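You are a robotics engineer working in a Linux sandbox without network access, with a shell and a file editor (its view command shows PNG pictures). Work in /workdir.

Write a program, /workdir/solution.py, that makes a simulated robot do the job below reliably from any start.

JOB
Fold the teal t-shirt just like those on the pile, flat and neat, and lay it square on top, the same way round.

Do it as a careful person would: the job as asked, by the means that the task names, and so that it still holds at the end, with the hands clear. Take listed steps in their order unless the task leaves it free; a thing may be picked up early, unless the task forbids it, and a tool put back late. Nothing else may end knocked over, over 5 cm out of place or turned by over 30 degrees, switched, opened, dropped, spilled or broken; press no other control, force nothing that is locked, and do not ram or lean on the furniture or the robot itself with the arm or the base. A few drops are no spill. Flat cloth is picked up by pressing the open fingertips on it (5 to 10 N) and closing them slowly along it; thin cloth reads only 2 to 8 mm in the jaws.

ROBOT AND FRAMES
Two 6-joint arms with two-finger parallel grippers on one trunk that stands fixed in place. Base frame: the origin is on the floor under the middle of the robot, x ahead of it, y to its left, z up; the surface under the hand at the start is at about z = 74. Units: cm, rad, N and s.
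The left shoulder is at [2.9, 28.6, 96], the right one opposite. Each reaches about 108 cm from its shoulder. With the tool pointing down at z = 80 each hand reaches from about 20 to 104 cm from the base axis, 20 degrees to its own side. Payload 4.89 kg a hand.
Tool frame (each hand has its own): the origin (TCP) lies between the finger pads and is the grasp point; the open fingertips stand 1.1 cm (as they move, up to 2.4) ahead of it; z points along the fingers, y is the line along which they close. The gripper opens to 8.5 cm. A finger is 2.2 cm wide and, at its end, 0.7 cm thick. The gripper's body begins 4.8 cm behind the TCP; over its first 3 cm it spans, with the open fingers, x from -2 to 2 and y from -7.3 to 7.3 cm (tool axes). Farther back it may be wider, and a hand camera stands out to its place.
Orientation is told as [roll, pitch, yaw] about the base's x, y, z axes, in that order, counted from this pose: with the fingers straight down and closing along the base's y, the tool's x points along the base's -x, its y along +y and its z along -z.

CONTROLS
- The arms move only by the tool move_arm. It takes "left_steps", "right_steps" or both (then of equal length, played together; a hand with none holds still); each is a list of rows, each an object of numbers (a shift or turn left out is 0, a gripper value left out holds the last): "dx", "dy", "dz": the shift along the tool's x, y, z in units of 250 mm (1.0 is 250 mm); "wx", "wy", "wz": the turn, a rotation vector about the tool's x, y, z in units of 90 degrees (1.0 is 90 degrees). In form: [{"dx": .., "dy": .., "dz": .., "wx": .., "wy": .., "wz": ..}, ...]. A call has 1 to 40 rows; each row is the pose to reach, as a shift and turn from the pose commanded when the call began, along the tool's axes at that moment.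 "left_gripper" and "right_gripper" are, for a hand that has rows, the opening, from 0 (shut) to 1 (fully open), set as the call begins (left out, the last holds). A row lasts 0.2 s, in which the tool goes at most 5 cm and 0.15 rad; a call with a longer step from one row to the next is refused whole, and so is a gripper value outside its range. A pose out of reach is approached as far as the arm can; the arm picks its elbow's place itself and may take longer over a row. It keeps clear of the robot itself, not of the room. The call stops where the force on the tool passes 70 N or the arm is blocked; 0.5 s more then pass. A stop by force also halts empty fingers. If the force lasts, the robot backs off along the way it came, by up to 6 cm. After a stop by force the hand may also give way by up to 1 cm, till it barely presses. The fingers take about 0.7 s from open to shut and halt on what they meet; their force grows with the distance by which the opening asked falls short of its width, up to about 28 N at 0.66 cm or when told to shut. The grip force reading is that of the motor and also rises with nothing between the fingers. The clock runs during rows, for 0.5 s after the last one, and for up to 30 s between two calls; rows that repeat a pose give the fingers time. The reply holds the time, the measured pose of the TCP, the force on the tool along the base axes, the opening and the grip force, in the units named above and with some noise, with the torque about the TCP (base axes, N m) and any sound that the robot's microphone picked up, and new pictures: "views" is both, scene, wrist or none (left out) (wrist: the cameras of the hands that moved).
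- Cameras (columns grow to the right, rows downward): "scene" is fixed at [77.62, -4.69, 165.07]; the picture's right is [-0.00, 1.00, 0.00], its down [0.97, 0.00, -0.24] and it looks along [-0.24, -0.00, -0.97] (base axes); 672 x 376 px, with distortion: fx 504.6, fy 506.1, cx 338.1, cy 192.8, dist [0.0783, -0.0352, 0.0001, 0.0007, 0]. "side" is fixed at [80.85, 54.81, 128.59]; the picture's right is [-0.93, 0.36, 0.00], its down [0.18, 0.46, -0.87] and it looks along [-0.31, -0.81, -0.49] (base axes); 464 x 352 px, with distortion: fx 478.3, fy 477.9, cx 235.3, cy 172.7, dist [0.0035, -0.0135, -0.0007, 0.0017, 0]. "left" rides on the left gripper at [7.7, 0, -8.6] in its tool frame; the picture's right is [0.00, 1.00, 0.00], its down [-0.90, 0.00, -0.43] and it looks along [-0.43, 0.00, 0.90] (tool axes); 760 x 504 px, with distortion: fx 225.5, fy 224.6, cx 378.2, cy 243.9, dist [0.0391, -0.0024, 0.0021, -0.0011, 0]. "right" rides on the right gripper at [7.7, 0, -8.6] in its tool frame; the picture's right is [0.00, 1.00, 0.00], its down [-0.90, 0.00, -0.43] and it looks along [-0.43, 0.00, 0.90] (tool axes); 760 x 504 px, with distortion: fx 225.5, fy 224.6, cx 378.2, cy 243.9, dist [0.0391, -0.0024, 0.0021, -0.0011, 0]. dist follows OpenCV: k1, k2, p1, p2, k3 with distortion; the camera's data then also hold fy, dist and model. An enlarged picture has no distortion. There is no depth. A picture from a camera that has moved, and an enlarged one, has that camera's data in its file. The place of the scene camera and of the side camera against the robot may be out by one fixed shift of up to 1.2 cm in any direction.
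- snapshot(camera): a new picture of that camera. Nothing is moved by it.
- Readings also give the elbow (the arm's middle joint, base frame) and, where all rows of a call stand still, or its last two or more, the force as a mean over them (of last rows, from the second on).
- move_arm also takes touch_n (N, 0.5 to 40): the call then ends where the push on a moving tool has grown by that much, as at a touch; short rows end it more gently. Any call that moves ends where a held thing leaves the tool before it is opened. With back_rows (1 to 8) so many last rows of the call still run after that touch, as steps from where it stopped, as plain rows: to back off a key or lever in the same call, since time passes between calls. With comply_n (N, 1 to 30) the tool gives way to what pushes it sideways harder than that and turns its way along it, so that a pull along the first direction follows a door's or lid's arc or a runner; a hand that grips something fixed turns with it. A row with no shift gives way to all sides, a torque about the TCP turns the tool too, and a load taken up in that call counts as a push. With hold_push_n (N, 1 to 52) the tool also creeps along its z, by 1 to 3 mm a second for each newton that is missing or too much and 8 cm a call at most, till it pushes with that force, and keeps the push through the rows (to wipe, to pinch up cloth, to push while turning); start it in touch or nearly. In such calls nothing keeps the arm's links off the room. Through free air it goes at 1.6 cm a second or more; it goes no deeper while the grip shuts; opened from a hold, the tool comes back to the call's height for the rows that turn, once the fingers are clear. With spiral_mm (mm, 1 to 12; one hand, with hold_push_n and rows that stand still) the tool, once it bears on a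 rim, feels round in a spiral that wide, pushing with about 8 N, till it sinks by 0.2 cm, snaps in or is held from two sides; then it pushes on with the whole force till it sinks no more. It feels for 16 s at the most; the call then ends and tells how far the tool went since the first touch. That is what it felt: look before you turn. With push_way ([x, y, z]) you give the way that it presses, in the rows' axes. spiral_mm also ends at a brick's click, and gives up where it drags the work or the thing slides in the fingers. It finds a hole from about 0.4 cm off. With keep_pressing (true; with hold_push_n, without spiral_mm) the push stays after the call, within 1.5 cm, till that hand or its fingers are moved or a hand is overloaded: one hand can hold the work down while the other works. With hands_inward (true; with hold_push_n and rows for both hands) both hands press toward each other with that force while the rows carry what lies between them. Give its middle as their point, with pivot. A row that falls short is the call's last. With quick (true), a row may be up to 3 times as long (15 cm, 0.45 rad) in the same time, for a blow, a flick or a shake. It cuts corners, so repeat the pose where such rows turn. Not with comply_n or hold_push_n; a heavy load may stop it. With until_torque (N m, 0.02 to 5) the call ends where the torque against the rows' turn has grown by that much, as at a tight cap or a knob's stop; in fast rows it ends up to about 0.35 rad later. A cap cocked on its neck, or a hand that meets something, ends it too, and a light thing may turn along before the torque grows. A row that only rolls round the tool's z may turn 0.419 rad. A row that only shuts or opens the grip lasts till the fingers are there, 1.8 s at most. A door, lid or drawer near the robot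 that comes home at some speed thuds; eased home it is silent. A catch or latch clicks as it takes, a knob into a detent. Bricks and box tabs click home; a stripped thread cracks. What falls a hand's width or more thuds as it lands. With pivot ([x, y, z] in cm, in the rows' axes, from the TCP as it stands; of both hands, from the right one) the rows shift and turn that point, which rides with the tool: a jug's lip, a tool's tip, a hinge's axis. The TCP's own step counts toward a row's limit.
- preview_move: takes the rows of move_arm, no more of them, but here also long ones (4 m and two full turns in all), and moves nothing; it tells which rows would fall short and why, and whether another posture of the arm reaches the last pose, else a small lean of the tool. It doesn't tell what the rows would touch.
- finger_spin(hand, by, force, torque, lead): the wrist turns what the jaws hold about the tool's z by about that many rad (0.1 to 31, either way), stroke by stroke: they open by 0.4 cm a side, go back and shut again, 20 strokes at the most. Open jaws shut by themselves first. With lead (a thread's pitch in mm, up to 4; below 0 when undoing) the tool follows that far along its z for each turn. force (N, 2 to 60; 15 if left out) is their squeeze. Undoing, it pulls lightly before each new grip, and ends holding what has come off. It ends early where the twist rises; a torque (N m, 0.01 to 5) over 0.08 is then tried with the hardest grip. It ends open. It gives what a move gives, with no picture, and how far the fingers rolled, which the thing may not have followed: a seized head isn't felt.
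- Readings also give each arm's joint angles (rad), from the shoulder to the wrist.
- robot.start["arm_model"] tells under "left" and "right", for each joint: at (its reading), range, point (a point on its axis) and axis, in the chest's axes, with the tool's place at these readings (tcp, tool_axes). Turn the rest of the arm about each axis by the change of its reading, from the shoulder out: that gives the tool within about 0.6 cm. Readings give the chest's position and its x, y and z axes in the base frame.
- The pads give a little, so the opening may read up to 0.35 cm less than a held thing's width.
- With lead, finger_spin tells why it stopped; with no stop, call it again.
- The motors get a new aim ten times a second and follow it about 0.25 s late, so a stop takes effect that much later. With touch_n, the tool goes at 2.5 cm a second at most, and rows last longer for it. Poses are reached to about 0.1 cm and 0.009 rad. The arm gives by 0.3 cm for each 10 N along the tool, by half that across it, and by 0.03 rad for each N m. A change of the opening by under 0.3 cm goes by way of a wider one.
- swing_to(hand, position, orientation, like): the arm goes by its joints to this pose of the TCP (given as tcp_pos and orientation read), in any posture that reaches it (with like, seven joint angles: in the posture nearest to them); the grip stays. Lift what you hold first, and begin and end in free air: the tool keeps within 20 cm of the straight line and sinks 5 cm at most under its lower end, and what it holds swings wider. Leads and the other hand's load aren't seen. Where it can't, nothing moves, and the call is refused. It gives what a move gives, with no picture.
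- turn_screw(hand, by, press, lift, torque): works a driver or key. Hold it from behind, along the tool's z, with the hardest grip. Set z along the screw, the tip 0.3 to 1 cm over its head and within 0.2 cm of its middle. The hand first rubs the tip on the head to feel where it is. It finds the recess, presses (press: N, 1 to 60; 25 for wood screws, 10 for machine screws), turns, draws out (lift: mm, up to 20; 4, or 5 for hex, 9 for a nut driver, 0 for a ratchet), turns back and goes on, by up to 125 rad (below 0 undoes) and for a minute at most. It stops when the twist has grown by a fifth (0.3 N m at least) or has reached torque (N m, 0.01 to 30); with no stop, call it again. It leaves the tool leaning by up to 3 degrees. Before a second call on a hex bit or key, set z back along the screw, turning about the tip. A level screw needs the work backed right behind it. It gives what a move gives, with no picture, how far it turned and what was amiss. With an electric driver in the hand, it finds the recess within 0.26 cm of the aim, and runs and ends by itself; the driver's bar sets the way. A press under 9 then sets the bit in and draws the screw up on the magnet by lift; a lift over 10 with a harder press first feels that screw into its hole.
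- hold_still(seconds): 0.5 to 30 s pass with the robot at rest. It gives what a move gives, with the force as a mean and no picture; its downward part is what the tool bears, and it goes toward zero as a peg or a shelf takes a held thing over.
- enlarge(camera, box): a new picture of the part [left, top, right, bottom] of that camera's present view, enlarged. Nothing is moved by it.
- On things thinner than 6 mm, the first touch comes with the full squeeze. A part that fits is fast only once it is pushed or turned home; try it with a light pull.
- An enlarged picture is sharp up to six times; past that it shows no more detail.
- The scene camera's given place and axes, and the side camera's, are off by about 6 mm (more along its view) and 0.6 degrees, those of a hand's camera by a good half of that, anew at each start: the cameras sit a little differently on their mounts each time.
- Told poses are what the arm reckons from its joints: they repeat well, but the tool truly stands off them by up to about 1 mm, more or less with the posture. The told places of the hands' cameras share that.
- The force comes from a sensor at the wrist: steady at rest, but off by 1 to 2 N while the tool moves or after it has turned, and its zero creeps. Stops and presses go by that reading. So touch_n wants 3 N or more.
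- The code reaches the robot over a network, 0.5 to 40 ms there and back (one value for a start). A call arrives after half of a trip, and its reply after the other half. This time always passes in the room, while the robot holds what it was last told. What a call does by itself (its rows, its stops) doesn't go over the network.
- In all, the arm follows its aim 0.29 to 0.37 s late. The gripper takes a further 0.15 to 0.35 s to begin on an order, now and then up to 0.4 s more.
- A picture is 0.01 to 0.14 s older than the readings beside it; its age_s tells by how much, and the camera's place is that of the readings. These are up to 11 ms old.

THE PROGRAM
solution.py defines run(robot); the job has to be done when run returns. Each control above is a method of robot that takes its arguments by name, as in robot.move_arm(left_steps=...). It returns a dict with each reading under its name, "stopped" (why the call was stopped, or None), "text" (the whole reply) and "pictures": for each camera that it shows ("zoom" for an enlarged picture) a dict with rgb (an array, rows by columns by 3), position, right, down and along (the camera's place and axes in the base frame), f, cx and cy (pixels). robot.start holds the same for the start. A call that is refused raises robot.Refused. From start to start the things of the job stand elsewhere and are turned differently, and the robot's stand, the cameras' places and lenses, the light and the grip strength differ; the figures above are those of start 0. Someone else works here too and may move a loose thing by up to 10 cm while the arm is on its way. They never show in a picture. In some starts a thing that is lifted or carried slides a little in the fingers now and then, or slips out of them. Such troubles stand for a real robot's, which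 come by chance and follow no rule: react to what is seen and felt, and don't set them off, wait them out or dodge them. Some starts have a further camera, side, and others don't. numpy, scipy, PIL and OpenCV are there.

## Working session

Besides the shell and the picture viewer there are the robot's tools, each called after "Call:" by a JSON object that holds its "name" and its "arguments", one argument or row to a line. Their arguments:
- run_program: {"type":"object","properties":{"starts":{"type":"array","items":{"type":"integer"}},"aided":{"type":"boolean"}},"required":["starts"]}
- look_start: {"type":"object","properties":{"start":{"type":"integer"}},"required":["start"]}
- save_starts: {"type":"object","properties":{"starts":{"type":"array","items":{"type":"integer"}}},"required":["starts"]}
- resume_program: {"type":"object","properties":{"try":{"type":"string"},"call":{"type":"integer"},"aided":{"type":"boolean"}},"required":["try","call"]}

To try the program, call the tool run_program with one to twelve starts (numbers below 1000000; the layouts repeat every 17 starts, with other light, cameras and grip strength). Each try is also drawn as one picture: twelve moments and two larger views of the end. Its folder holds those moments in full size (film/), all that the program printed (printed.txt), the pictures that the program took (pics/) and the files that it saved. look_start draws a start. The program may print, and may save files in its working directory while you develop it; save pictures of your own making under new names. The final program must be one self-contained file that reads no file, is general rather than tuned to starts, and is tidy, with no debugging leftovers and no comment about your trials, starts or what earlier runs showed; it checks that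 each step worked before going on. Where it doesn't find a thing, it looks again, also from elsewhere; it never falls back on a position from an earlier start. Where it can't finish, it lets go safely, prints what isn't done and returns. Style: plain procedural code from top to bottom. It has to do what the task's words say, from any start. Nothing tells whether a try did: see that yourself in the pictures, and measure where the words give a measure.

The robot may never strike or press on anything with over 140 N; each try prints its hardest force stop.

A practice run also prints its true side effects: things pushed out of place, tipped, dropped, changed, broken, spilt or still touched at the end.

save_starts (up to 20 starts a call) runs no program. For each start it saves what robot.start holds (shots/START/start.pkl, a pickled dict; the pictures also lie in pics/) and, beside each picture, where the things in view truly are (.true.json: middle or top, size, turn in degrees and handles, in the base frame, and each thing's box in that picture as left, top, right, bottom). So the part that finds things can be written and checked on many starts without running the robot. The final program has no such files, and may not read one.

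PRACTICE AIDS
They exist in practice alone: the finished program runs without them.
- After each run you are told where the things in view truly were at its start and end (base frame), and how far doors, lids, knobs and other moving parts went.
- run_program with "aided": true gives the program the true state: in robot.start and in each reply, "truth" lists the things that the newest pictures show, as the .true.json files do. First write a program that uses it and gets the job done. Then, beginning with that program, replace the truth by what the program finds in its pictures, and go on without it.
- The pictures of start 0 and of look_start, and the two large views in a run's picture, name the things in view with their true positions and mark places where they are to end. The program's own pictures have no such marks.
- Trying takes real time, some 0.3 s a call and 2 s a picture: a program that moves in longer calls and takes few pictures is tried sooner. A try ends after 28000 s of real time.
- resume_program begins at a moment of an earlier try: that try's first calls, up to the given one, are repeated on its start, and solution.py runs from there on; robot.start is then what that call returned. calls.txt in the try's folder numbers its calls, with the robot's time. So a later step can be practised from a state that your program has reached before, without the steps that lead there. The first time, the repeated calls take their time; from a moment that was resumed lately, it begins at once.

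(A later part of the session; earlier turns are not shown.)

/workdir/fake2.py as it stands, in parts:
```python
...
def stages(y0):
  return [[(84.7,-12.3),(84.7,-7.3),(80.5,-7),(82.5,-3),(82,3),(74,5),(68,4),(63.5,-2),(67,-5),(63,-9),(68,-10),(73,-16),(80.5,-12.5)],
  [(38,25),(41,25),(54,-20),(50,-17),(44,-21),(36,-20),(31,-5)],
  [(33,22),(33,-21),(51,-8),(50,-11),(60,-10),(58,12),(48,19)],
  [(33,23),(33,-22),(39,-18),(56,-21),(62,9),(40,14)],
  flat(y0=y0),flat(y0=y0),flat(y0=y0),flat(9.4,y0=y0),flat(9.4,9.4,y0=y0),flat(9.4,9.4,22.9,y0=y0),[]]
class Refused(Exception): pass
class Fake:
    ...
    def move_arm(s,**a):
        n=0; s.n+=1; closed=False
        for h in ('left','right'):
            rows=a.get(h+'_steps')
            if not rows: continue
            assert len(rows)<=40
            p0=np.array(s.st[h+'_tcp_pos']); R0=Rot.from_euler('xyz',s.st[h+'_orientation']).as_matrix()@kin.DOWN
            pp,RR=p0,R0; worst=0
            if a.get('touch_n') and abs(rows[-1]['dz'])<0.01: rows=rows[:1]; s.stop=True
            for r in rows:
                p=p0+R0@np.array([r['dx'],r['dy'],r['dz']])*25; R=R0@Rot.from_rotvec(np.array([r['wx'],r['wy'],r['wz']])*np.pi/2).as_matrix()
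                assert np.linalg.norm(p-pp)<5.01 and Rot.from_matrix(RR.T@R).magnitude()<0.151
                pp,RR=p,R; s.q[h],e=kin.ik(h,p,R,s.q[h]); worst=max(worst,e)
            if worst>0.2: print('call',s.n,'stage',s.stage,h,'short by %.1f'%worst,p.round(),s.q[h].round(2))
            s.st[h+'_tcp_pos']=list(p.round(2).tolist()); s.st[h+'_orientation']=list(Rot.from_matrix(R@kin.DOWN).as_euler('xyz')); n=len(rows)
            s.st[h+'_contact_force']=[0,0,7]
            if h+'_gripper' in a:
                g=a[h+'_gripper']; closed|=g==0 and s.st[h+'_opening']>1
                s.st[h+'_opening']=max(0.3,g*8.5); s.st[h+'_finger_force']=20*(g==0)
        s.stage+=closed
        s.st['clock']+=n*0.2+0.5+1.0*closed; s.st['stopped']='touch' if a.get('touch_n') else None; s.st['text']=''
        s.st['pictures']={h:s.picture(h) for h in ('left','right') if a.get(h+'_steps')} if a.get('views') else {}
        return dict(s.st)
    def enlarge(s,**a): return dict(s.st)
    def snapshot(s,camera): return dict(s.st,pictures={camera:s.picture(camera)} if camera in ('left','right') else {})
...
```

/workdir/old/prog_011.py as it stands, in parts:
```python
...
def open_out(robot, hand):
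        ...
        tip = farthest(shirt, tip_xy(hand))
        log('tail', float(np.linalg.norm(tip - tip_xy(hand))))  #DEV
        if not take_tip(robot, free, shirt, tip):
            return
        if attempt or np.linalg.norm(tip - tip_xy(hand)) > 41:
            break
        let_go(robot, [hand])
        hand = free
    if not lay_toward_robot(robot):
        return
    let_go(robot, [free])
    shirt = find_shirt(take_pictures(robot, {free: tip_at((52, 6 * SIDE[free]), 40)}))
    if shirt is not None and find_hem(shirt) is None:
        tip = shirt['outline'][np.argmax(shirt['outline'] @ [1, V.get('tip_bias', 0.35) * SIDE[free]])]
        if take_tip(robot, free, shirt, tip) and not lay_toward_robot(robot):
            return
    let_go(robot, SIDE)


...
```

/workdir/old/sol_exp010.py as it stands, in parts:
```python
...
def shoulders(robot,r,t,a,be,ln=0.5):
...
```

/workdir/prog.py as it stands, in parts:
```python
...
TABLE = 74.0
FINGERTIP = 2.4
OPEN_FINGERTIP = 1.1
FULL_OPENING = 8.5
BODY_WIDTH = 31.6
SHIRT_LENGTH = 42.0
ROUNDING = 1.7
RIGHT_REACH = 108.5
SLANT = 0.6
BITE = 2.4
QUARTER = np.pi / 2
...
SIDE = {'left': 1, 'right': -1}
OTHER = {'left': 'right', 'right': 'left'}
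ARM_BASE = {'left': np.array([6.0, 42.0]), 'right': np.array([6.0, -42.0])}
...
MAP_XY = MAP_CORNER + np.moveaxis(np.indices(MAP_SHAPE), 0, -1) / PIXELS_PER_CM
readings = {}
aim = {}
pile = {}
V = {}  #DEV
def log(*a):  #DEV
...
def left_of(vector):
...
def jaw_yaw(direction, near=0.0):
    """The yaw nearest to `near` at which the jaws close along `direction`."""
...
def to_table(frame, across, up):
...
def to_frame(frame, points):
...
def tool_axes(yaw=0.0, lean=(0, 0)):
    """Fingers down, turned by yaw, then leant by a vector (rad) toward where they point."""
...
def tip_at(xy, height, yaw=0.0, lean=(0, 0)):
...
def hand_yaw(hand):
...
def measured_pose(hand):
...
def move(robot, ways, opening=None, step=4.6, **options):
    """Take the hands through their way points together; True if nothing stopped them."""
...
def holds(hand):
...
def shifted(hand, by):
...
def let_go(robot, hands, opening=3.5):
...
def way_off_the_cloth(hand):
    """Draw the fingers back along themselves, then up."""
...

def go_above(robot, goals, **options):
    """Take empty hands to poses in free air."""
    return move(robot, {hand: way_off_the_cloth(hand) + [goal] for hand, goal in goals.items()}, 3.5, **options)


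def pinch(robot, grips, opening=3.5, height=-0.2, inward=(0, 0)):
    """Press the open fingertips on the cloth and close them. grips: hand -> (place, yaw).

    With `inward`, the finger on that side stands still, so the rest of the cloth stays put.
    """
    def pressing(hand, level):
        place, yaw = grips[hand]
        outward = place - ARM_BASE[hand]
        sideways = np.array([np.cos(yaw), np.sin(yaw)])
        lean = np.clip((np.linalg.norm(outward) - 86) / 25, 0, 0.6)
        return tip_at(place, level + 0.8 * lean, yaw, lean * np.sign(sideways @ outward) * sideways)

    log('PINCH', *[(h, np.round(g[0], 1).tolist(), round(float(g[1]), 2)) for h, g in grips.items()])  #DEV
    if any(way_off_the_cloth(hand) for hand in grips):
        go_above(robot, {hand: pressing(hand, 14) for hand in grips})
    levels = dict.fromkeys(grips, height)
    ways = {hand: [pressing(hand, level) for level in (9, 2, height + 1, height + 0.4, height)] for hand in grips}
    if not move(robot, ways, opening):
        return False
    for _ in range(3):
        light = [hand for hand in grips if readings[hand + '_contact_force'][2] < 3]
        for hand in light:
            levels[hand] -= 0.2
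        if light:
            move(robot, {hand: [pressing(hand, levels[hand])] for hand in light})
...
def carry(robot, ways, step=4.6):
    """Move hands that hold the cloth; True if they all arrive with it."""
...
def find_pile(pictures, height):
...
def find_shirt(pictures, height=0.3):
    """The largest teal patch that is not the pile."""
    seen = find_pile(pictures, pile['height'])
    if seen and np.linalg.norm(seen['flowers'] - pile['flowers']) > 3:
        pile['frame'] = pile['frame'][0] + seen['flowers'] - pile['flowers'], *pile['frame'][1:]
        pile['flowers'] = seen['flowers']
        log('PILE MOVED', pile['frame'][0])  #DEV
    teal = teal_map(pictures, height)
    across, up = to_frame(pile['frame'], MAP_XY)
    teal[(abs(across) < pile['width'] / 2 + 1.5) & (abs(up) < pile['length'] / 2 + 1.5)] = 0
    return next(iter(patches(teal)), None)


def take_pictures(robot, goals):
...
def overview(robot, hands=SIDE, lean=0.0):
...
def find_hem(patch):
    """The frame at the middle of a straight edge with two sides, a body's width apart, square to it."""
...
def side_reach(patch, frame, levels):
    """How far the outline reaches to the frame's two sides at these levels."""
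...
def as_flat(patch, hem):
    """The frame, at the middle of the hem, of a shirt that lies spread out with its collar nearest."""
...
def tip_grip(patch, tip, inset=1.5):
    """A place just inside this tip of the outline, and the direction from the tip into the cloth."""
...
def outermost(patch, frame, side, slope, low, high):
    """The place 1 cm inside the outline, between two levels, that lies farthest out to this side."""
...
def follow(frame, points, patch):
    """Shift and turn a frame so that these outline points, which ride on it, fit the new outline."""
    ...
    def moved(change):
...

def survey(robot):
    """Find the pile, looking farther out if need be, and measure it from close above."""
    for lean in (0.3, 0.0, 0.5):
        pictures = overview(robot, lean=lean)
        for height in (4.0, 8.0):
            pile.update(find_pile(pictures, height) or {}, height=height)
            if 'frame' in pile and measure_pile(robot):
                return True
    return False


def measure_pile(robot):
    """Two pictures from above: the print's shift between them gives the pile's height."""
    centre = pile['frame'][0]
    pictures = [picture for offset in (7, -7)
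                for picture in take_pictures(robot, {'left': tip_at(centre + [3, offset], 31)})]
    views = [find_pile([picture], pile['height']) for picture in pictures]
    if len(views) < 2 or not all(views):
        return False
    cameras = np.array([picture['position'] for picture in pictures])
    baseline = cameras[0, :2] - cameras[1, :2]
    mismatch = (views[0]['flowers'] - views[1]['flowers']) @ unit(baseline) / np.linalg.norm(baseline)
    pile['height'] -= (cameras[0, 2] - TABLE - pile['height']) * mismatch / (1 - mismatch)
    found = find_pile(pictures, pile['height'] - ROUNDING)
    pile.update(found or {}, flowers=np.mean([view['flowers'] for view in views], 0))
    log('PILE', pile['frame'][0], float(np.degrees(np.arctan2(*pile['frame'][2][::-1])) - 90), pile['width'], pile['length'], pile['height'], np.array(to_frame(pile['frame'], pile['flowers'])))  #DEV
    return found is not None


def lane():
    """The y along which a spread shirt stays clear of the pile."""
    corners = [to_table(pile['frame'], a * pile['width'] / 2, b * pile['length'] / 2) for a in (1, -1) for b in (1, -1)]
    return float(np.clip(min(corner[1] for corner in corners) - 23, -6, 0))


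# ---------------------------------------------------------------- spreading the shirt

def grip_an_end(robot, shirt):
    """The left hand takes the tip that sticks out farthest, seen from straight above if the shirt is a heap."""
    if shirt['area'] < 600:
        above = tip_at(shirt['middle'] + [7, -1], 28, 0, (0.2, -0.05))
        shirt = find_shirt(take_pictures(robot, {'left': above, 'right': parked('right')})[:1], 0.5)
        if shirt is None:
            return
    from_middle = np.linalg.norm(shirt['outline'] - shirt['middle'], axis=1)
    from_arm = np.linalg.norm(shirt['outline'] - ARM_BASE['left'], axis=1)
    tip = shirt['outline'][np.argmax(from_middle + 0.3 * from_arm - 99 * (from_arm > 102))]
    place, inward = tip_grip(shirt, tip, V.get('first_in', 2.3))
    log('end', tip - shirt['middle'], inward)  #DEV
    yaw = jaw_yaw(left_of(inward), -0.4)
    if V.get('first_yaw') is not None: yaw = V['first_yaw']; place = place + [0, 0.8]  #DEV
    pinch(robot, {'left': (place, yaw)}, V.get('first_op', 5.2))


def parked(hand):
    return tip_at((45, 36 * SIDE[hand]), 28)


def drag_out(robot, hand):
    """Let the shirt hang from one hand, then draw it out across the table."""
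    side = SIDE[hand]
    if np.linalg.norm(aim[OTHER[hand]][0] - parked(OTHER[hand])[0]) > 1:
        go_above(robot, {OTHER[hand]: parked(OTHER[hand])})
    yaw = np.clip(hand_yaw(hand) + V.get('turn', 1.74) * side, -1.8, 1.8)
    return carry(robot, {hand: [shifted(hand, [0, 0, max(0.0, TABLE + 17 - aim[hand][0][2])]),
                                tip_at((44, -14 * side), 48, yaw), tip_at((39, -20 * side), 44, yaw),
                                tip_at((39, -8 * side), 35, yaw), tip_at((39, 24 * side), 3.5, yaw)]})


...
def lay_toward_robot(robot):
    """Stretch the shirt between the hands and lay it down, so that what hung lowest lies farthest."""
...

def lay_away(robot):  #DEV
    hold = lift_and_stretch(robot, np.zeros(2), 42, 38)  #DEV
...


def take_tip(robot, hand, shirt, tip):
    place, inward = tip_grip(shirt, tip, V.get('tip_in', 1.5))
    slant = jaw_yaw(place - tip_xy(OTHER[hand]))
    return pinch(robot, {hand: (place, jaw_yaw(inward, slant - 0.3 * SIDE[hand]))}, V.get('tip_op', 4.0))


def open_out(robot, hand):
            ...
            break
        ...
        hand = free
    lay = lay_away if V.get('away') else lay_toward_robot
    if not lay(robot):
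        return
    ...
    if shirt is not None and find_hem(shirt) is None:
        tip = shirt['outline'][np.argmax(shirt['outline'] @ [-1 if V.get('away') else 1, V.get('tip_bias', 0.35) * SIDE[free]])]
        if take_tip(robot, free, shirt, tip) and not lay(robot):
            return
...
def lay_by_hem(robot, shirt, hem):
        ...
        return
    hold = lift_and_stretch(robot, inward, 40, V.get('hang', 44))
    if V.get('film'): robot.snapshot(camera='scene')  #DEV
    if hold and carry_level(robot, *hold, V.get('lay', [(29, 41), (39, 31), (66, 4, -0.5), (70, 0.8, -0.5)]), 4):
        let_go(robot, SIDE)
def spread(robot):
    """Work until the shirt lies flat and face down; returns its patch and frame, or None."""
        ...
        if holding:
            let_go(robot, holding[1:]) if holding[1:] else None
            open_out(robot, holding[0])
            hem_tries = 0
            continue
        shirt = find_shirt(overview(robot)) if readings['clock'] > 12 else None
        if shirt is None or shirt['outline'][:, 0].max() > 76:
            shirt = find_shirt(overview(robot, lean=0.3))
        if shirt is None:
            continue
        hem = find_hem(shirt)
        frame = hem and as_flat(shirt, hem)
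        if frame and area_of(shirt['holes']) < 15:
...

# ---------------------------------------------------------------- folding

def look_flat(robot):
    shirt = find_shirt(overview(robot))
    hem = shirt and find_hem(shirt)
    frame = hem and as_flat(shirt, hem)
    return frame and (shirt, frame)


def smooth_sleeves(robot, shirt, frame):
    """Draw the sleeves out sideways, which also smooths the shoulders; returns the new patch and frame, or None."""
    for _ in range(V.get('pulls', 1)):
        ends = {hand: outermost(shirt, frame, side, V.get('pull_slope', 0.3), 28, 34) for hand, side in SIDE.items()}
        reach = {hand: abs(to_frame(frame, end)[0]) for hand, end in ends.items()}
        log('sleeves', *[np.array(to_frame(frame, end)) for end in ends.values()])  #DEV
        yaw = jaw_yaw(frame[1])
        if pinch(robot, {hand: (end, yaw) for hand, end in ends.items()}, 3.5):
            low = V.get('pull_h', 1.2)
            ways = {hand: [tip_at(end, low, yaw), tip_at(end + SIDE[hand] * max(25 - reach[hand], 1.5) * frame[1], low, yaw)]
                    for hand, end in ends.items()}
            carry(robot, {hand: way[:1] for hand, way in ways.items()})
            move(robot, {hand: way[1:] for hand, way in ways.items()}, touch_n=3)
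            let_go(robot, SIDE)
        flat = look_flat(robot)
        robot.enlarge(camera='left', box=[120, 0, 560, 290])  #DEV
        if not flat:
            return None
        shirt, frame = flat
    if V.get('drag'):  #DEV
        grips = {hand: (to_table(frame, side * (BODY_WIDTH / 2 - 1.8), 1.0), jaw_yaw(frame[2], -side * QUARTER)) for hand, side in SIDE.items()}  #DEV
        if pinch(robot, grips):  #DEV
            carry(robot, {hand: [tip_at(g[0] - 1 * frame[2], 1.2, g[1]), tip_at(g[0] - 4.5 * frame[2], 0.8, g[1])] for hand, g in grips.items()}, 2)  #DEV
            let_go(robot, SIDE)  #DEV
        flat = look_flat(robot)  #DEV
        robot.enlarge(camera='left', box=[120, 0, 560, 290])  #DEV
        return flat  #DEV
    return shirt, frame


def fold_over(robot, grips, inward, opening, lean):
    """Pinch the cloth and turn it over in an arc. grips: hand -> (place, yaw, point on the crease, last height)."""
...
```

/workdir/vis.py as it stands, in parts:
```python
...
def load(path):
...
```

```bash
cd /workdir; cp prog.py old/prog_021.py; python3 - <<'EOF'
import re
s=open('prog.py').read()
def sub(a,b,n=1):
    global s
    assert s.count(a)>=1,a
    if n==1: assert s.count(a)==1,(s.count(a),a)
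    s=s.replace(a,b)
def cut(start,end,new):
    global s
    i=s.index(start); j=s.index(end,i) if end else len(s)
    s=s[:i]+new+s[j:]

sub("RIGHT_REACH = 108.5","RIGHT_REACH = 109.3")
cut("def go_above(","def pinch(",'''def go_above(robot, goals, **options):
    """Take empty hands to poses in free air, parting them first if they are crossed."""
    ways = {hand: [aim[hand]] + way_off_the_cloth(hand) for hand in goals}
    overlap = 12 - (aim['left'][0][1] - aim['right'][0][1])
    for hand, way in ways.items():
        if len(goals) == 2 and overlap > 0:
            way.append((way[-1][0] + [0, SIDE[hand] * (overlap / 2 + 5), 4], way[-1][1]))
    move(robot, {hand: ways[hand][1:] + [goal] for hand, goal in goals.items()}, 3.5, **options)
    hemmed_in = [hand for hand, goal in goals.items() if np.linalg.norm(aim[hand][0] - goal[0]) > 3]
    for hand in hemmed_in:
        move(robot, {hand: [shifted(hand, [5, 5 * SIDE[hand], 8])]})
    if hemmed_in:
        move(robot, {hand: [goal] for hand, goal in goals.items()}, **options)


def feel_height(robot, place, at_most):
    """Touch what lies at this place with the left hand; returns its height."""
    go_above(robot, {'left': tip_at(place, at_most + 8)})
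    move(robot, {'left': [tip_at(place, at_most)]})
    unloaded = readings['left_contact_force'][2]
    for level in np.arange(at_most - 5, -5, -5):
        if not move(robot, {'left': [tip_at(place, max(level, 0))]}, step=0.3, touch_n=3):
            break
    push = readings['left_contact_force'][2] - unloaded
    return readings['left_tcp_pos'][2] - FINGERTIP - TABLE + ARM_GIVE * push


''')
sub("SLANT = 0.6\n","ARM_GIVE = 0.03\nSLANT = 0.6\n")

cut("def survey(","def lane(",'''def survey(robot):
    """Find the pile, looking from other angles if need be, then feel its height and measure it."""
    for lean in (0.3, 0.0, 0.5):
        pictures = overview(robot, lean=lean)
        for height in (4.0, 8.0):
            pile.update(find_pile(pictures, height) or {}, height=height)
            if 'frame' not in pile:
                continue
            touched = pile['frame'][0]
            pile['height'] = feel_height(robot, touched, height + 2.5)
            if measure_pile(robot) and np.linalg.norm(pile['frame'][0] - touched) < 5:
                return True
            pile.clear()
            break
    return False


def look_at_pile(robot):
    return take_pictures(robot, {'left': tip_at(pile['frame'][0] + [3, 0], pile['height'] + 30)})


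def measure_pile(robot):
    """Measure the pile from straight above, following it if it has been moved."""
    for _ in range(3):
        expected = pile['frame'][0]
        pictures = look_at_pile(robot)
        top, sides = find_pile(pictures, pile['height']), find_pile(pictures, pile['height'] - ROUNDING)
        if not (top and sides):
            pile.update(find_pile(overview(robot, lean=0.3), pile['height']) or {})
            continue
        pile.update(sides, flowers=top['flowers'])
        log('PILE', pile['frame'][0], float(np.degrees(np.arctan2(*pile['frame'][2][::-1])) - 90), pile['width'], pile['length'], pile['height'], np.array(to_frame(pile['frame'], pile['flowers'])))  #DEV
        if np.linalg.norm(pile['frame'][0] - expected) < 3:
            return True
    return False


def off_the_pile(points):
    """How far these points lie outside the pile's outline."""
    across, up = to_frame(pile['frame'], points)
    return np.maximum(abs(across) - pile['width'] / 2, abs(up) - pile['length'] / 2)


''')
sub('''    across, up = to_frame(pile['frame'], MAP_XY)
    teal[(abs(across) < pile['width'] / 2 + 1.5) & (abs(up) < pile['length'] / 2 + 1.5)] = 0
''','''    teal[off_the_pile(MAP_XY) < 1.5] = 0
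''')

cut("def grip_an_end(","def parked(",'''def grip_an_end(robot, shirt):
    """The left hand takes the tip that sticks out farthest, seen from straight above if the shirt is a heap."""
    if shirt['area'] < 600:
        above = tip_at(shirt['middle'] + [7, -1], 28, 0, (0.2, -0.05))
        shirt = find_shirt(take_pictures(robot, {'left': above, 'right': parked('right')})[:1], 0.5)
        if shirt is None:
            return
    from_middle = np.linalg.norm(shirt['outline'] - shirt['middle'], axis=1)
    from_arm = np.linalg.norm(shirt['outline'] - ARM_BASE['left'], axis=1)
    awkward = (from_arm > 102) | (off_the_pile(shirt['outline']) < 5)
    tip = shirt['outline'][np.argmax(from_middle + 0.3 * from_arm - 99 * awkward)]
    place, inward = tip_grip(shirt, tip, 2.3)
    log('end', tip - shirt['middle'], inward)  #DEV
    pinch(robot, {'left': (place, jaw_yaw(left_of(inward), -0.4))}, 5.2)


def grip_on_the_pile(robot):
    """The left hand takes the shirt if it can feel it lying on the pile."""
    place = to_table(pile['frame'], 0, 3)
    top = feel_height(robot, place, pile['height'] + 8)
    if top > pile['height'] + 0.2:
        pinch(robot, {'left': (place, 0.0)}, 5.2, top - 0.4)


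''')
sub("V.get('turn', 1.74)","1.74")
cut("def lay_away(","def take_tip(","")
sub("V.get('tip_in', 1.5)","1.5"); sub("V.get('tip_op', 4.0)","4.0")
sub('''    lay = lay_away if V.get('away') else lay_toward_robot
    if not lay(robot):''','''    if not lay_toward_robot(robot):''')
sub("[-1 if V.get('away') else 1, V.get('tip_bias', 0.35) * SIDE[free]]","[1, 0.35 * SIDE[free]]")
sub("and not lay(robot):","and not lay_toward_robot(robot):")
sub("V.get('hang', 44))\n    if V.get('film'): robot.snapshot(camera='scene')  #DEV\n","44)\n")
sub("V.get('lay', [(29, 41), (39, 31), (66, 4, -0.5), (70, 0.8, -0.5)])","[(28, 41), (38, 31), (65, 4, -0.5), (69, 0.8, -0.5)]")
sub('''ways = {hand: [pressing(hand, level) for level in (9, 2, height + 1, height + 0.4, height)] for hand in grips}''',
    '''ways = {hand: [pressing(hand, height + above) for above in (9, 2.2, 1, 0.4, 0)] for hand in grips}''')
sub("go_above(robot, {hand: pressing(hand, 14) for hand in grips})","go_above(robot, {hand: pressing(hand, height + 14) for hand in grips})")
sub('''        shirt = find_shirt(overview(robot)) if readings['clock'] > 12 else None
        if shirt is None or shirt['outline'][:, 0].max() > 76:
            shirt = find_shirt(overview(robot, lean=0.3))
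        if shirt is None:
            continue
''','''        shirt = find_shirt(overview(robot))
        if shirt is None or shirt['outline'][:, 0].max() > 76:
            shirt = find_shirt(overview(robot, lean=0.3))
        if shirt is None:
            grip_on_the_pile(robot)
            continue
''')
sub("            let_go(robot, holding[1:]) if holding[1:] else None\n","            if holding[1:]:\n                let_go(robot, holding[1:])\n")

cut("# ---------------------------------------------------------------- folding",None,'''# ---------------------------------------------------------------- folding

def look_flat(robot):
    shirt = find_shirt(overview(robot))
    hem = shirt and find_hem(shirt)
    frame = hem and as_flat(shirt, hem)
    return frame and (shirt, frame)


def draw_out_sleeves(robot, shirt, frame):
    """Pull the sleeves apart, which also smooths the collar and shoulders."""
    ends = {hand: outermost(shirt, frame, side, 0.3, 28, 34) for hand, side in SIDE.items()}
    yaw = jaw_yaw(frame[1])
    if not pinch(robot, {hand: (end, yaw) for hand, end in ends.items()}):
        return
    if carry(robot, {hand: [tip_at(end, 1.2, yaw)] for hand, end in ends.items()}):
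        slack = {hand: max(25 - abs(to_frame(frame, end)[0]), 1.5) for hand, end in ends.items()}
        move(robot, {hand: [shifted(hand, np.r_[side * slack[hand] * frame[1], 0])] for hand, side in SIDE.items()},
             touch_n=3)
    let_go(robot, SIDE)


def draw_out_hem(robot, shirt, frame):
    """Draw the shirt a little along the table by its hem, which pulls out ridges across it."""
    grips = {hand: (to_table(frame, side * (BODY_WIDTH / 2 - 1.8), 1.0), jaw_yaw(frame[2], -side * QUARTER))
             for hand, side in SIDE.items()}
    pull = SHIRT_LENGTH + V.get('drag', 2.0) - min(to_frame(frame, shirt['outline'])[1].max(), SHIRT_LENGTH - 1)
    if pinch(robot, grips):
        carry(robot, {hand: [tip_at(place - frame[2], 1.2, yaw), tip_at(place - pull * frame[2], 0.8, yaw)]
                      for hand, (place, yaw) in grips.items()}, 2)
        let_go(robot, SIDE)


def fold_over(robot, grips, inward, opening):
    """Pinch the cloth and turn it over in an arc; False if it could not be pinched.

    grips: hand -> (place, yaw, a point on the crease, height at the end).
    """
    if not pinch(robot, {hand: grip[:2] for hand, grip in grips.items()}, opening, inward=inward):
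        return False
    ways = {}
    for hand, (place, yaw, crease, end_height) in grips.items():
        start = place + inward * opening / 2
        radius = (crease - start) @ inward
        ways[hand] = [tip_at(start + inward * radius * ((1 - np.cos(np.pi * part)) / 2 + part),
                             0.8 * radius * np.sin(np.pi * part) + end_height * np.sqrt(part), yaw, -0.5 * part * inward)
                      for part in np.arange(1, 9) / 8]
    carry(robot, ways, 3)
    let_go(robot, grips, 3)
    return True


def fold_side(robot, shirt, frame, hand):
    """Fold one side and its sleeve onto the back; returns the new patch and frame, or None."""
    side = SIDE[hand]
    crease = pile['width'] / 2 + V.get('crease', -0.2)
    for _ in range(3):
        yaw = jaw_yaw(frame[1])
        sleeve, corner = outermost(shirt, frame, side, 0.25, 26, 35), outermost(shirt, frame, side, -0.5, 1.5, 4)
        staying = shirt['outline'][side * to_frame(frame, shirt['outline'])[0] < 6]
        turned = fold_over(robot, {hand: (sleeve, yaw, to_table(frame, side * crease, 0), 1.8),
                                   OTHER[hand]: (corner, yaw, to_table(frame, side * (crease - 0.5), 0), 1.0)},
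                           -side * frame[1], 3.0)
        shirt = find_shirt(overview(robot), 0.6)
        if shirt is None:
            return None
        frame = follow(frame, staying, shirt)
        if turned:
            break
    reach = side_reach(shirt, frame, np.arange(2, 38, 2))[side < 0]
    log('side', reach)  #DEV
    return (shirt, frame) if abs(reach - crease).max() < V.get('tol', 1.8) else None


def fold_hem_up(robot, shirt, frame):
    """Fold the strip in two, hem onto the shoulders; returns its frame, or None."""
    for _ in range(3):
        across, up = to_frame(frame, shirt['outline'])
        crease = to_table(frame, 0, SHIRT_LENGTH - pile['length'] - V.get('longer', 0.4))
        left, right = side_reach(shirt, frame, [2.5])
        half = max((left[0] + right[0]) / 2 - 2, 6.5)
        grips = {}
        for hand, side in SIDE.items():
            out = (left[0] - right[0]) / 2 + side * half
            edge = np.min(up[abs(across - out) < 1], initial=2.0)
            grips[hand] = to_table(frame, out, edge + 0.9), jaw_yaw(frame[2], -side * QUARTER), crease, 2.4
        if fold_over(robot, grips, frame[2], 3.5):
            return frame
        outline = shirt['outline']
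        shirt = find_shirt(overview(robot), 0.6)
        if shirt is None:
            return None
        frame = follow(frame, outline, shirt)
    return None


def fold(robot, shirt, frame):
    """Smooth the spread shirt and fold it; returns the frame that it was folded in, or None."""
    flat = shirt, frame
    for smoothing in (draw_out_sleeves, draw_out_hem):
        smoothing(robot, *flat)
        flat = look_flat(robot)
        robot.enlarge(camera='left', box=[120, 0, 560, 290])  #DEV
        if not flat:
            return None
    for hand in SIDE:
        flat = fold_side(robot, *flat, hand)
        if not flat:
            return None
    robot.enlarge(camera='left', box=[170, 0, 470, 290])  #DEV
    return fold_hem_up(robot, *flat)


def measure_packet(robot, frame):
    """The frame at the middle of the folded edge, the width and the length of a well folded shirt, or None."""
    packet = find_shirt(overview(robot), 1.2)
    robot.enlarge(camera='left', box=[200, 0, 460, 200])  #DEV
    if packet is None:
        return None
    across, up = to_frame(frame, packet['outline'])
    log('packet', float(np.ptp(up)), *side_reach(packet, frame, np.linspace(up.min() + 3, up.max() - 6, 6)), float(np.ptp(across)))  #DEV
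    if abs(np.ptp(up) - pile['length']) > V.get('tol', 2.0) or abs(np.ptp(across) - pile['width']) > V.get('tol', 2.0) + 0.5:
        return None
    beside_fold = across[up < up.min() + 4]
    middle = (beside_fold.max() + beside_fold.min()) / 2
    edge = np.median(up[(abs(across - middle) < 7) & (up < up.min() + 4)])
    return (to_table(frame, middle, edge), frame[1], frame[2]), np.ptp(beside_fold), up.max() - edge


# ---------------------------------------------------------------- laying it on the pile

def slide_pile(robot, by):
    """Push the pile along its length, with the left hand's open fingers against its lowest shirt."""
    frame = pile['frame']
    way = np.sign(by)
    start = -way * (pile['length'] / 2 + 1)

    def pushing(up, height):
        lean = (0.55 if way > 0 else 0.05) * frame[2]
        position, axes = tip_at(to_table(frame, 0, up), height, jaw_yaw(frame[1]), lean)
        return position + (FINGERTIP - OPEN_FINGERTIP) * axes[:, 2], axes

    low = 0.9 if way > 0 else 0.4
    go_above(robot, {'left': pushing(start - 3 * way, 12)})
    move(robot, {'left': [pushing(start - 3 * way, 8)]}, FULL_OPENING)
    move(robot, {'left': [pushing(up, low) for up in (start - 3 * way, start + by, start + by - 2 * way)]}, step=1.5)
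    move(robot, {'left': [pushing(start + by - 2 * way, 12)]})
    pile['frame'] = to_table(frame, 0, by), frame[1], frame[2]
    pile['flowers'] = pile['flowers'] + by * frame[2]


def right_reach():
    """How far past the pile's centre, toward its collar, the right hand can bring its corner of the packet."""
    offset = to_table(pile['frame'], 2.5 - pile['width'] / 2, 0) - ARM_BASE['right']
    return np.sqrt(RIGHT_REACH ** 2 - (offset @ pile['frame'][1]) ** 2) - offset @ pile['frame'][2]


def scoop(robot, frame, half):
    """Slide one finger of each hand under a corner of the packet's folded edge and close on it."""
    def lower_fingers(way):
        ways = {}
        for hand, side in SIDE.items():
            inward = np.cos(SLANT) * frame[2] - side * np.sin(SLANT) * frame[1]
            ways[hand] = []
            for short, height, half_opening in way:
                position, axes = tip_at(to_table(frame, side * half, BITE) - short * inward, height,
                                        jaw_yaw(inward, QUARTER), 0.75 * inward)
                ways[hand].append((position + axes[:, 1] * np.sign(axes[2, 1]) * (half_opening + 0.7), axes))
        return ways

    go_above(robot, {hand: tip_at(frame[0] + [8, 16 * side], 22, QUARTER + side * SLANT) for hand, side in SIDE.items()})
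    move(robot, lower_fingers([(6.5, 9, 2.2)]), 4.4)
    move(robot, lower_fingers([(6, 0.3, 2.2), (4.5, 0, 2.2), (0, 0, 2.2)]), step=2)
    move(robot, lower_fingers([(0, 0, half_opening) for half_opening in (2.2, 2.2, 1.5, 0.8, 0.6, 0.6)]), 0)
    if all(holds(hand) for hand in SIDE):
        return True
    move(robot, lower_fingers([(0, 0, 2.2), (0, 0, 2.2), (5, 0.5, 2.2)]), 4.4, step=1)
    return False


def packet_ways(middle, forward, half, way):
    """Both hands on the corners of the packet's folded edge. way: (ahead of middle, height, lean) for each point."""
    ways = {}
    for hand, side in SIDE.items():
        ways[hand] = []
        for ahead, height, lean in way:
            axes = tool_axes(jaw_yaw(forward, QUARTER), lean * forward) @ Rotation.from_euler('y', side * SLANT).as_matrix()
            tip = np.r_[middle + ahead * forward + side * half * left_of(forward), TABLE + height]
            ways[hand].append((tip - FINGERTIP * axes[:, 2], axes))
    return ways


def lay_on_pile(robot, frame, half, length):
    """Hang the packet by its folded edge and lay it on the pile, which turns its front up."""
    top = pile['height']
    hanging = length - BITE
    clear = top + hanging + 3.5
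    if not carry(robot, packet_ways(frame[0], -frame[2], half, [(-4, 6, -0.7), (-9, 14, -0.4), (-14, clear, 0)]), 3):
        return False
    centre, _, forward = pile['frame']
    far, near = min(length / 2 + V.get('over', -4.0), right_reach()), length / 2 - hanging + V.get('ahead', 0.4)
    if not carry(robot, packet_ways(centre, forward, half, [(far - 6, clear, 0.7), (far, clear - 2, 1.1)]), 3.5):
        return False
    if V.get('film'): robot.snapshot(camera='scene')  #DEV
    log('HANG', far, near, length, [[t.get(k) for k in ('centre', 'neck')] for t in readings.get('truth') or [] if t['name'] == 'teal t-shirt'])  #DEV
    lean = V.get('end_lean', 0.4)
    way = [(far, top + hanging - 1.5, 1.1), (far - 3, top + hanging - 6, 1.0), (near + 2.5, top + 3.8, lean + 0.1), (near, top + 1.7, lean)]
    if not carry(robot, packet_ways(centre, forward, half, way), 2.5):
        return False
    if V.get('film'): robot.snapshot(camera='scene')  #DEV
    let_go(robot, SIDE, 2.5)
    move(robot, packet_ways(centre, forward, half + 2.5, [(near - 3.5, top + 3, lean - 0.2), (near - 3.5, top + 12, 0)]))
    go_above(robot, {'right': parked('right')})
    return True


def lies_square(robot):
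    """Whether the pile, with the shirt on it, still has the outline and the print of one folded shirt."""
    pictures = look_at_pile(robot)
    robot.enlarge(camera='left', box=[250, 60, 510, 290])  #DEV
    found = find_pile(pictures, pile['height'] + 1)
    if found is None:
        return False
    growth = found['width'] - pile['width'], found['length'] - pile['length']
    print_shift = np.subtract(to_frame(found['frame'], found['flowers']), to_frame(pile['frame'], pile['flowers']))
    log('END', np.array(growth), print_shift, np.array(to_frame(pile['frame'], found['frame'][0])), float(found['frame'][2] @ pile['frame'][1]))  #DEV
    if V.get('tol'): return True  #DEV
    return max(growth) < 3 and abs(print_shift).max() < 2 and found['frame'][2] @ pile['frame'][2] > 0.98


def stack(robot, frame):
    """Put the folded shirt on the pile, which is drawn within reach for that if need be; True if it lies square."""
    drawn_in = 0.0
    if measure_pile(robot) and right_reach() < pile['length'] / 2 - 6.5:
        drawn_in = pile['length'] / 2 - 5 - right_reach()
        slide_pile(robot, -drawn_in)
        measure_pile(robot)
    for _ in range(3):
        packet = measure_packet(robot, frame)
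        if packet is None:
            return False
        edge, width, length = packet
        if scoop(robot, edge, width / 2 - 2.5):
            break
    else:
        return False
    if not (lay_on_pile(robot, edge, width / 2 - 2.7, length) and lies_square(robot)):
        return False
    if drawn_in > 3:
        slide_pile(robot, drawn_in)
        return lies_square(robot)
    return True


# ---------------------------------------------------------------- the job

def do_job(robot):
    """Returns what is left undone, or None."""
    if not survey(robot):
        return 'the pile was not found, so the shirt is neither folded nor stacked'
    variant(robot)  #DEV
    for _ in range(V.get('attempts', 4)):
        flat = spread(robot)
        if not flat:
            return 'the shirt could not be spread flat, so it is neither folded nor stacked'
        robot.enlarge(camera='left', box=[120, 0, 560, 290])  #DEV
        frame = fold(robot, *flat)
        if frame and stack(robot, frame):
            return None
        log('AGAIN')  #DEV
    return 'the shirt does not lie neatly folded on the pile'


def clear_hands(robot):
    """Lower whatever is still held onto the table, let go and take the hands away."""
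    holding = [hand for hand in SIDE if holds(hand)]
    if holding:
        move(robot, {hand: [tip_at((45, 12 * SIDE[hand]), 30, hand_yaw(hand)), tip_at((45, 12 * SIDE[hand]), 6, hand_yaw(hand))]
                     for hand in holding})
        let_go(robot, holding)
    go_above(robot, {hand: parked(hand) for hand in SIDE})


def run(robot):
    readings.update(robot.start)
    for hand in SIDE:
        aim[hand] = measured_pose(hand)
    try:
        undone = do_job(robot)
    except robot.Refused as refusal:
        undone = f'a move was refused ({refusal}), so the shirt is not on the pile'
    clear_hands(robot)
    print(f'Not done: {undone}.' if undone else 'Done: the shirt lies folded on the pile.')
''')
open('prog.py','w').write(s)
EOF
cat > dev.py <<'EOF'


def variant(robot):
    import json
    P = {0:(74.4,35.5,-89),1:(80,44.5,-68),2:(61.9,40,-78),3:(72.1,29.9,-121),4:(76.2,45.7,-98),5:(68.2,44.6,-87),6:(63.2,35.1,-81),7:(66.6,40.9,-114),8:(71.3,43.9,-70),9:(77.8,37.1,-110),10:(62.8,37.4,-61),11:(63.7,39.5,-67),12:(70.5,28.4,-73),13:(60.9,33.8,-105),14:(57.2,50.2,-90),15:(57.3,48.7,-100),16:(71.9,44.5,-67)}
    me = np.r_[pile['frame'][0], (np.degrees(np.arctan2(*pile['frame'][2][::-1])) - 90)]
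    k = min(P, key=lambda k: np.linalg.norm((me - P[k]) * [1, 1, 0.3]))
    vs = json.load(open('/workdir/tmp/variants.json'))
    V.update(vs['all']); V.update(vs.get(str(k), {}))
    log('variant', k, np.array(me - P[k]), V)
EOF
cp exp.py old/exp_021.py
cat > exp.py <<'EOF'


def reach_test(robot):
    """Empty hands along the lay path, with several end leans."""
    survey(robot); variant(robot)
    top = pile['height']; length = 22.6; half = 6.8; hanging = length - BITE; clear = top + hanging + 3.5
    centre, _, forward = pile['frame']
    frame = np.array([55.0, lane()]), np.array([0, 1.0]), np.array([-1.0, 0])
    go_above(robot, {hand: tip_at(frame[0] + [8, 16 * side], 22, QUARTER + side * SLANT) for hand, side in SIDE.items()})
    move(robot, packet_ways(frame[0], -frame[2], half, [(-9, 14, -0.4), (-14, clear, 0)]))
    far, near = min(length / 2 - 4, right_reach()), length / 2 - hanging + 0.4
    log('far', far, right_reach())
    for lean in V.get('leans', (0.4, 0.55)):
        log('LEAN', lean)
        move(robot, packet_ways(centre, forward, half, [(far - 6, clear, 0.7), (far, clear - 2, 1.1)]))
        move(robot, packet_ways(centre, forward, half, [(far, top + hanging - 1.5, 1.1), (far - 3, top + hanging - 6, 1.0), (near + 2.5, top + 3.8, lean + 0.1), (near, top + 1.7, lean)]))
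        move(robot, packet_ways(centre, forward, half + 2.5, [(near - 3.5, top + 3, lean - 0.2), (near - 3.5, top + 12, 0)]))
    go_above(robot, {'right': parked('right')})
    look_at_pile(robot)


def run(robot):
    readings.update(robot.start)
    for hand in SIDE:
        aim[hand] = measured_pose(hand)
    reach_test(robot)
EOF
echo '{"all":{"tol":6,"attempts":1}}' > tmp/variants.json
sed -i 's/s.stop=True/s.stop=True/' fake2.py
python3 - <<'EOF'
s=open('/workdir/fake2.py').read()
s=s.replace("""            for r in rows:
                p=p0""","""            if a.get('touch_n') and abs(rows[-1]['dz'])>=0.01: rows=[r for r in rows if p0[2]-r['dz']*25>80.55] or rows[:1]
            for r in rows:
                p=p0""")
s=s.replace("flat(y0=y0),flat(y0=y0),flat(y0=y0),flat(9.4","flat(y0=y0),flat(y0=y0),flat(y0=y0),flat(9.4")
open('/workdir/fake2.py','w').write(s)
EOF
cat prog.py dev.py > solution.py; python3 fake2.py 0,1,10; cut -c1-150 tmp/log.txt | grep -v -E '^t=|^LOOK' | head -70
```

```text
Done: the shirt lies folded on the pile.
0 72 calls
call 75 stage 10 right short by 1.8 [73. 30. 92.] [ 0.54  1.38  0.03  1.56  0.97 -1.36]
call 82 stage 10 left short by 1.5 [ 91.  48. 111.] [-0.23  1.07  0.03  1.13  1.57 -0.23]
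Done: the shirt lies folded on the pile.
1 83 calls
Done: the shirt lies folded on the pile.
10 72 calls
PILE [74.59, 35.53] -88.95 19.65 23.88 4.44 [-0.14, -5.27]
variant 0 [0.19, 0.03, 0.05] {'tol': 6, 'attempts': 1}
hem 7.95 [67.9, -8.51] [0.84, 0.54] 301.97
end [9.65, -6.87] [-0.75, 0.66]
PINCH ('left', [82.7, -10.5], -0.72)
tail 45.82
PINCH ('right', [52.7, -18.2], 0.62)
hem 2.84 [33.0, 3.26] [1.0, 0.0] 822.19
PINCH ('right', [58.8, -8.9], 0.91)
hem 0.5 [58.97, -6.19] [-0.98, 0.2] 870.12
flat 31.05 [0.38, -3.39] [47.77] [15.56, 15.74, 15.81, 15.87, 15.99, 20.02, 20.97] [15.24, 15.35, 15.41, 15.52, 18.04, 4.61, -0.0] 870.12 0.0
PINCH ('left', [60.7, 7.5], -1.77) ('right', [55.3, -19.1], 1.37)
hem 0.38 [71.5, 0.12] [-1.0, 0.0] 1320.59
flat 41.74 [-0.0, -0.09] [0.0] [15.63, 15.63, 15.63, 15.63, 15.63, 15.69, 13.41] [15.87, 15.87, 15.87, 15.87, 15.87, 16.1, 13.83] 1320.59 0.0
PINCH ('left', [41.2, 18.2], 0.0) ('right', [41.2, -18.2], 0.0)
hem 0.38 [71.5, 0.12] [-1.0, 0.0] 1320.59
flat 41.74 [-0.0, -0.09] [0.0] [15.63, 15.63, 15.63, 15.63, 15.63, 15.69, 13.41] [15.87, 15.87, 15.87, 15.87, 15.87, 16.1, 13.83] 1320.59 0.0
PINCH ('left', [70.5, 14.0], -1.57) ('right', [70.5, -14.0], 1.57)
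hem 0.4 [71.5, 0.14] [-1.0, 0.0] 1320.72
flat 41.74 [-0.0, -0.11] [0.0] [15.61, 15.61, 15.61, 15.61, 15.61, 15.64, 13.36] [15.89, 15.89, 15.89, 15.89, 15.89, 16.13, 13.85] 1320.72 0.0
PINCH ('left', [41.2, 18.2], 0.0) ('right', [69.8, 14.8], 0.0)
follow [0.08, -0.06, 0.02] 0.07
side [9.52, 9.49, 9.31, 9.56, 9.45, 9.33, 9.34, 9.35, 9.36, 9.37, 9.62, 9.54, 9.39, 9.4, 9.41, 9.42, 9.43, 9.43]
PINCH ('right', [41.5, -18.2], 0.0) ('left', [70.0, -14.8], 0.0)
follow [0.03, 0.14, 0.01] 0.05
side [9.6, 9.51, 9.58, 9.57, 9.32, 9.55, 9.42, 9.53, 9.52, 9.34, 9.49, 9.34, 9.24, 9.23, 9.22, 9.21, 9.2, 9.19]
PINCH ('left', [70.6, 7.5], -1.57) ('right', [70.6, -7.5], 1.58)
PILE [74.51, 35.49] -88.92 19.66 23.76 4.44 [-0.1, -5.2]
packet 22.55 [9.5, 9.51, 9.53, 9.54, 9.55, 9.55] [9.51, 9.49, 9.48, 9.47, 9.45, 9.44] 19.07
HANG 7.25 -8.45 22.51 []
END [-1.28, -1.51] [-0.04, 0.34] [0.01, -0.29] -0.0
PILE [80.17, 44.54] -68.19 19.58 23.7 4.44 [-0.16, -5.29]
variant 1 [0.17, 0.04, -0.19] {'tol': 6, 'attempts': 1}
hem 7.95 [67.9, -8.51] [0.84, 0.54] 301.97
end [9.65, -6.87] [-0.75, 0.66]
PINCH ('left', [82.7, -10.5], -0.72)
tail 45.82
PINCH ('right', [52.7, -18.2], 0.62)
hem 2.84 [33.0, 3.26] [1.0, 0.0] 822.19
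PINCH ('right', [58.8, -8.9], 0.91)
hem 0.5 [58.97, -6.19] [-0.98, 0.2] 870.12
flat 31.05 [0.38, -3.39] [47.77] [15.56, 15.74, 15.81, 15.87, 15.99, 20.02, 20.97] [15.24, 15.35, 15.41, 15.52, 18.04, 4.61, -0.0] 870.12 0.0
PINCH ('left', [60.7, 7.5], -1.77) ('right', [55.3, -19.1], 1.37)
hem 0.38 [71.5, 0.12] [-1.0, 0.0] 1320.59
flat 41.74 [-0.0, -0.09] [0.0] [15.63, 15.63, 15.63, 15.63, 15.63, 15.69, 13.41] [15.87, 15.87, 15.87, 15.87, 15.87, 16.1, 13.83] 1320.59 0.0
PINCH ('left', [41.2, 18.2], 0.0) ('right', [41.2, -18.2], 0.0)
hem 0.38 [71.5, 0.12] [-1.0, 0.0] 1320.59
flat 41.74 [-0.0, -0.09] [0.0] [15.63, 15.63, 15.63, 15.63, 15.63, 15.69, 13.41] [15.87, 15.87, 15.87, 15.87, 15.87, 16.1, 13.83] 1320.59 0.0
PINCH ('left', [70.5, 14.0], -1.57) ('right', [70.5, -14.0], 1.57)
hem 0.4 [71.5, 0.14] [-1.0, 0.0] 1320.72
flat 41.74 [-0.0, -0.11] [0.0] [15.61, 15.61, 15.61, 15.61, 15.61, 15.64, 13.36] [15.89, 15.89, 15.89, 15.89, 15.89, 16.13, 13.85] 1320.72 0.0
PINCH ('left', [41.2, 18.2], 0.0) ('right', [69.8, 14.8], 0.0)
follow [0.08, -0.06, 0.02] 0.07
side [9.52, 9.49, 9.31, 9.56, 9.45, 9.33, 9.34, 9.35, 9.36, 9.37, 9.62, 9.54, 9.39, 9.4, 9.41, 9.42, 9.43, 9.43]
PINCH ('right', [41.5, -18.2], 0.0) ('left', [70.0, -14.8], 0.0)
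follow [0.03, 0.14, 0.01] 0.05
side [9.6, 9.51, 9.58, 9.57, 9.32, 9.55, 9.42, 9.53, 9.52, 9.34, 9.49, 9.34, 9.24, 9.23, 9.22, 9.21, 9.2, 9.19]
PINCH ('left', [70.6, 7.5], -1.57) ('right', [70.6, -7.5], 1.58)
PILE [80.09, 44.45] -67.99 19.55 23.61 4.44 [-0.08, -5.17]
PILE [80.35, 44.57] -68.01 19.56 23.85 4.44 [-0.05, -5.51]
PILE [80.15, 44.49] -68.02 19.53 23.77 4.44 [-0.07, -5.24]
packet 22.55 [9.5, 9.51, 9.53, 9.54, 9.55, 9.53] [9.51, 9.49, 9.48, 9.47, 9.45, 9.44] 19.07
HANG -1.61 -8.45 22.51 []
END [-1.24, -1.64] [-0.06, 0.35] [0.09, -0.33] -0.0
END [-1.25, -1.66] [-0.05, 0.31] [0.11, -8.37] 0.0
PILE [62.97, 37.41] -60.95 19.56 23.72 4.44 [-0.09, -5.25]
variant 10 [0.17, 0.01, 0.05] {'tol': 6, 'attempts': 1}
hem 7.95 [67.9, -8.51] [0.84, 0.54] 301.97
end [9.65, -6.87] [-0.75, 0.66]
PINCH ('left', [82.7, -10.5], -0.72)
```

```bash
cd /workdir; python3 - <<'EOF'
s=open('prog.py').read()
s=s.replace("ROUNDING = 1.7\n","").replace("pile['height'] - ROUNDING","pile['height'] / 2")
open('prog.py','w').write(s)
EOF
cat prog.py dev.py exp.py > solution.py; python3 fake2.py 1,10,16
```

```text
call 10 stage 0 right short by 1.8 [73. 30. 92.] [ 0.54  1.38  0.03  1.56  0.97 -1.36]
call 11 stage 0 right short by 0.9 [ 80.  36. 101.] [ 0.59  1.36  0.31  2.82  1.16 -1.47]
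call 13 stage 0 right short by 1.8 [73. 30. 92.] [ 0.54  1.38  0.03  1.56  0.97 -1.36]
1 15 calls
10 15 calls
16 15 calls
```

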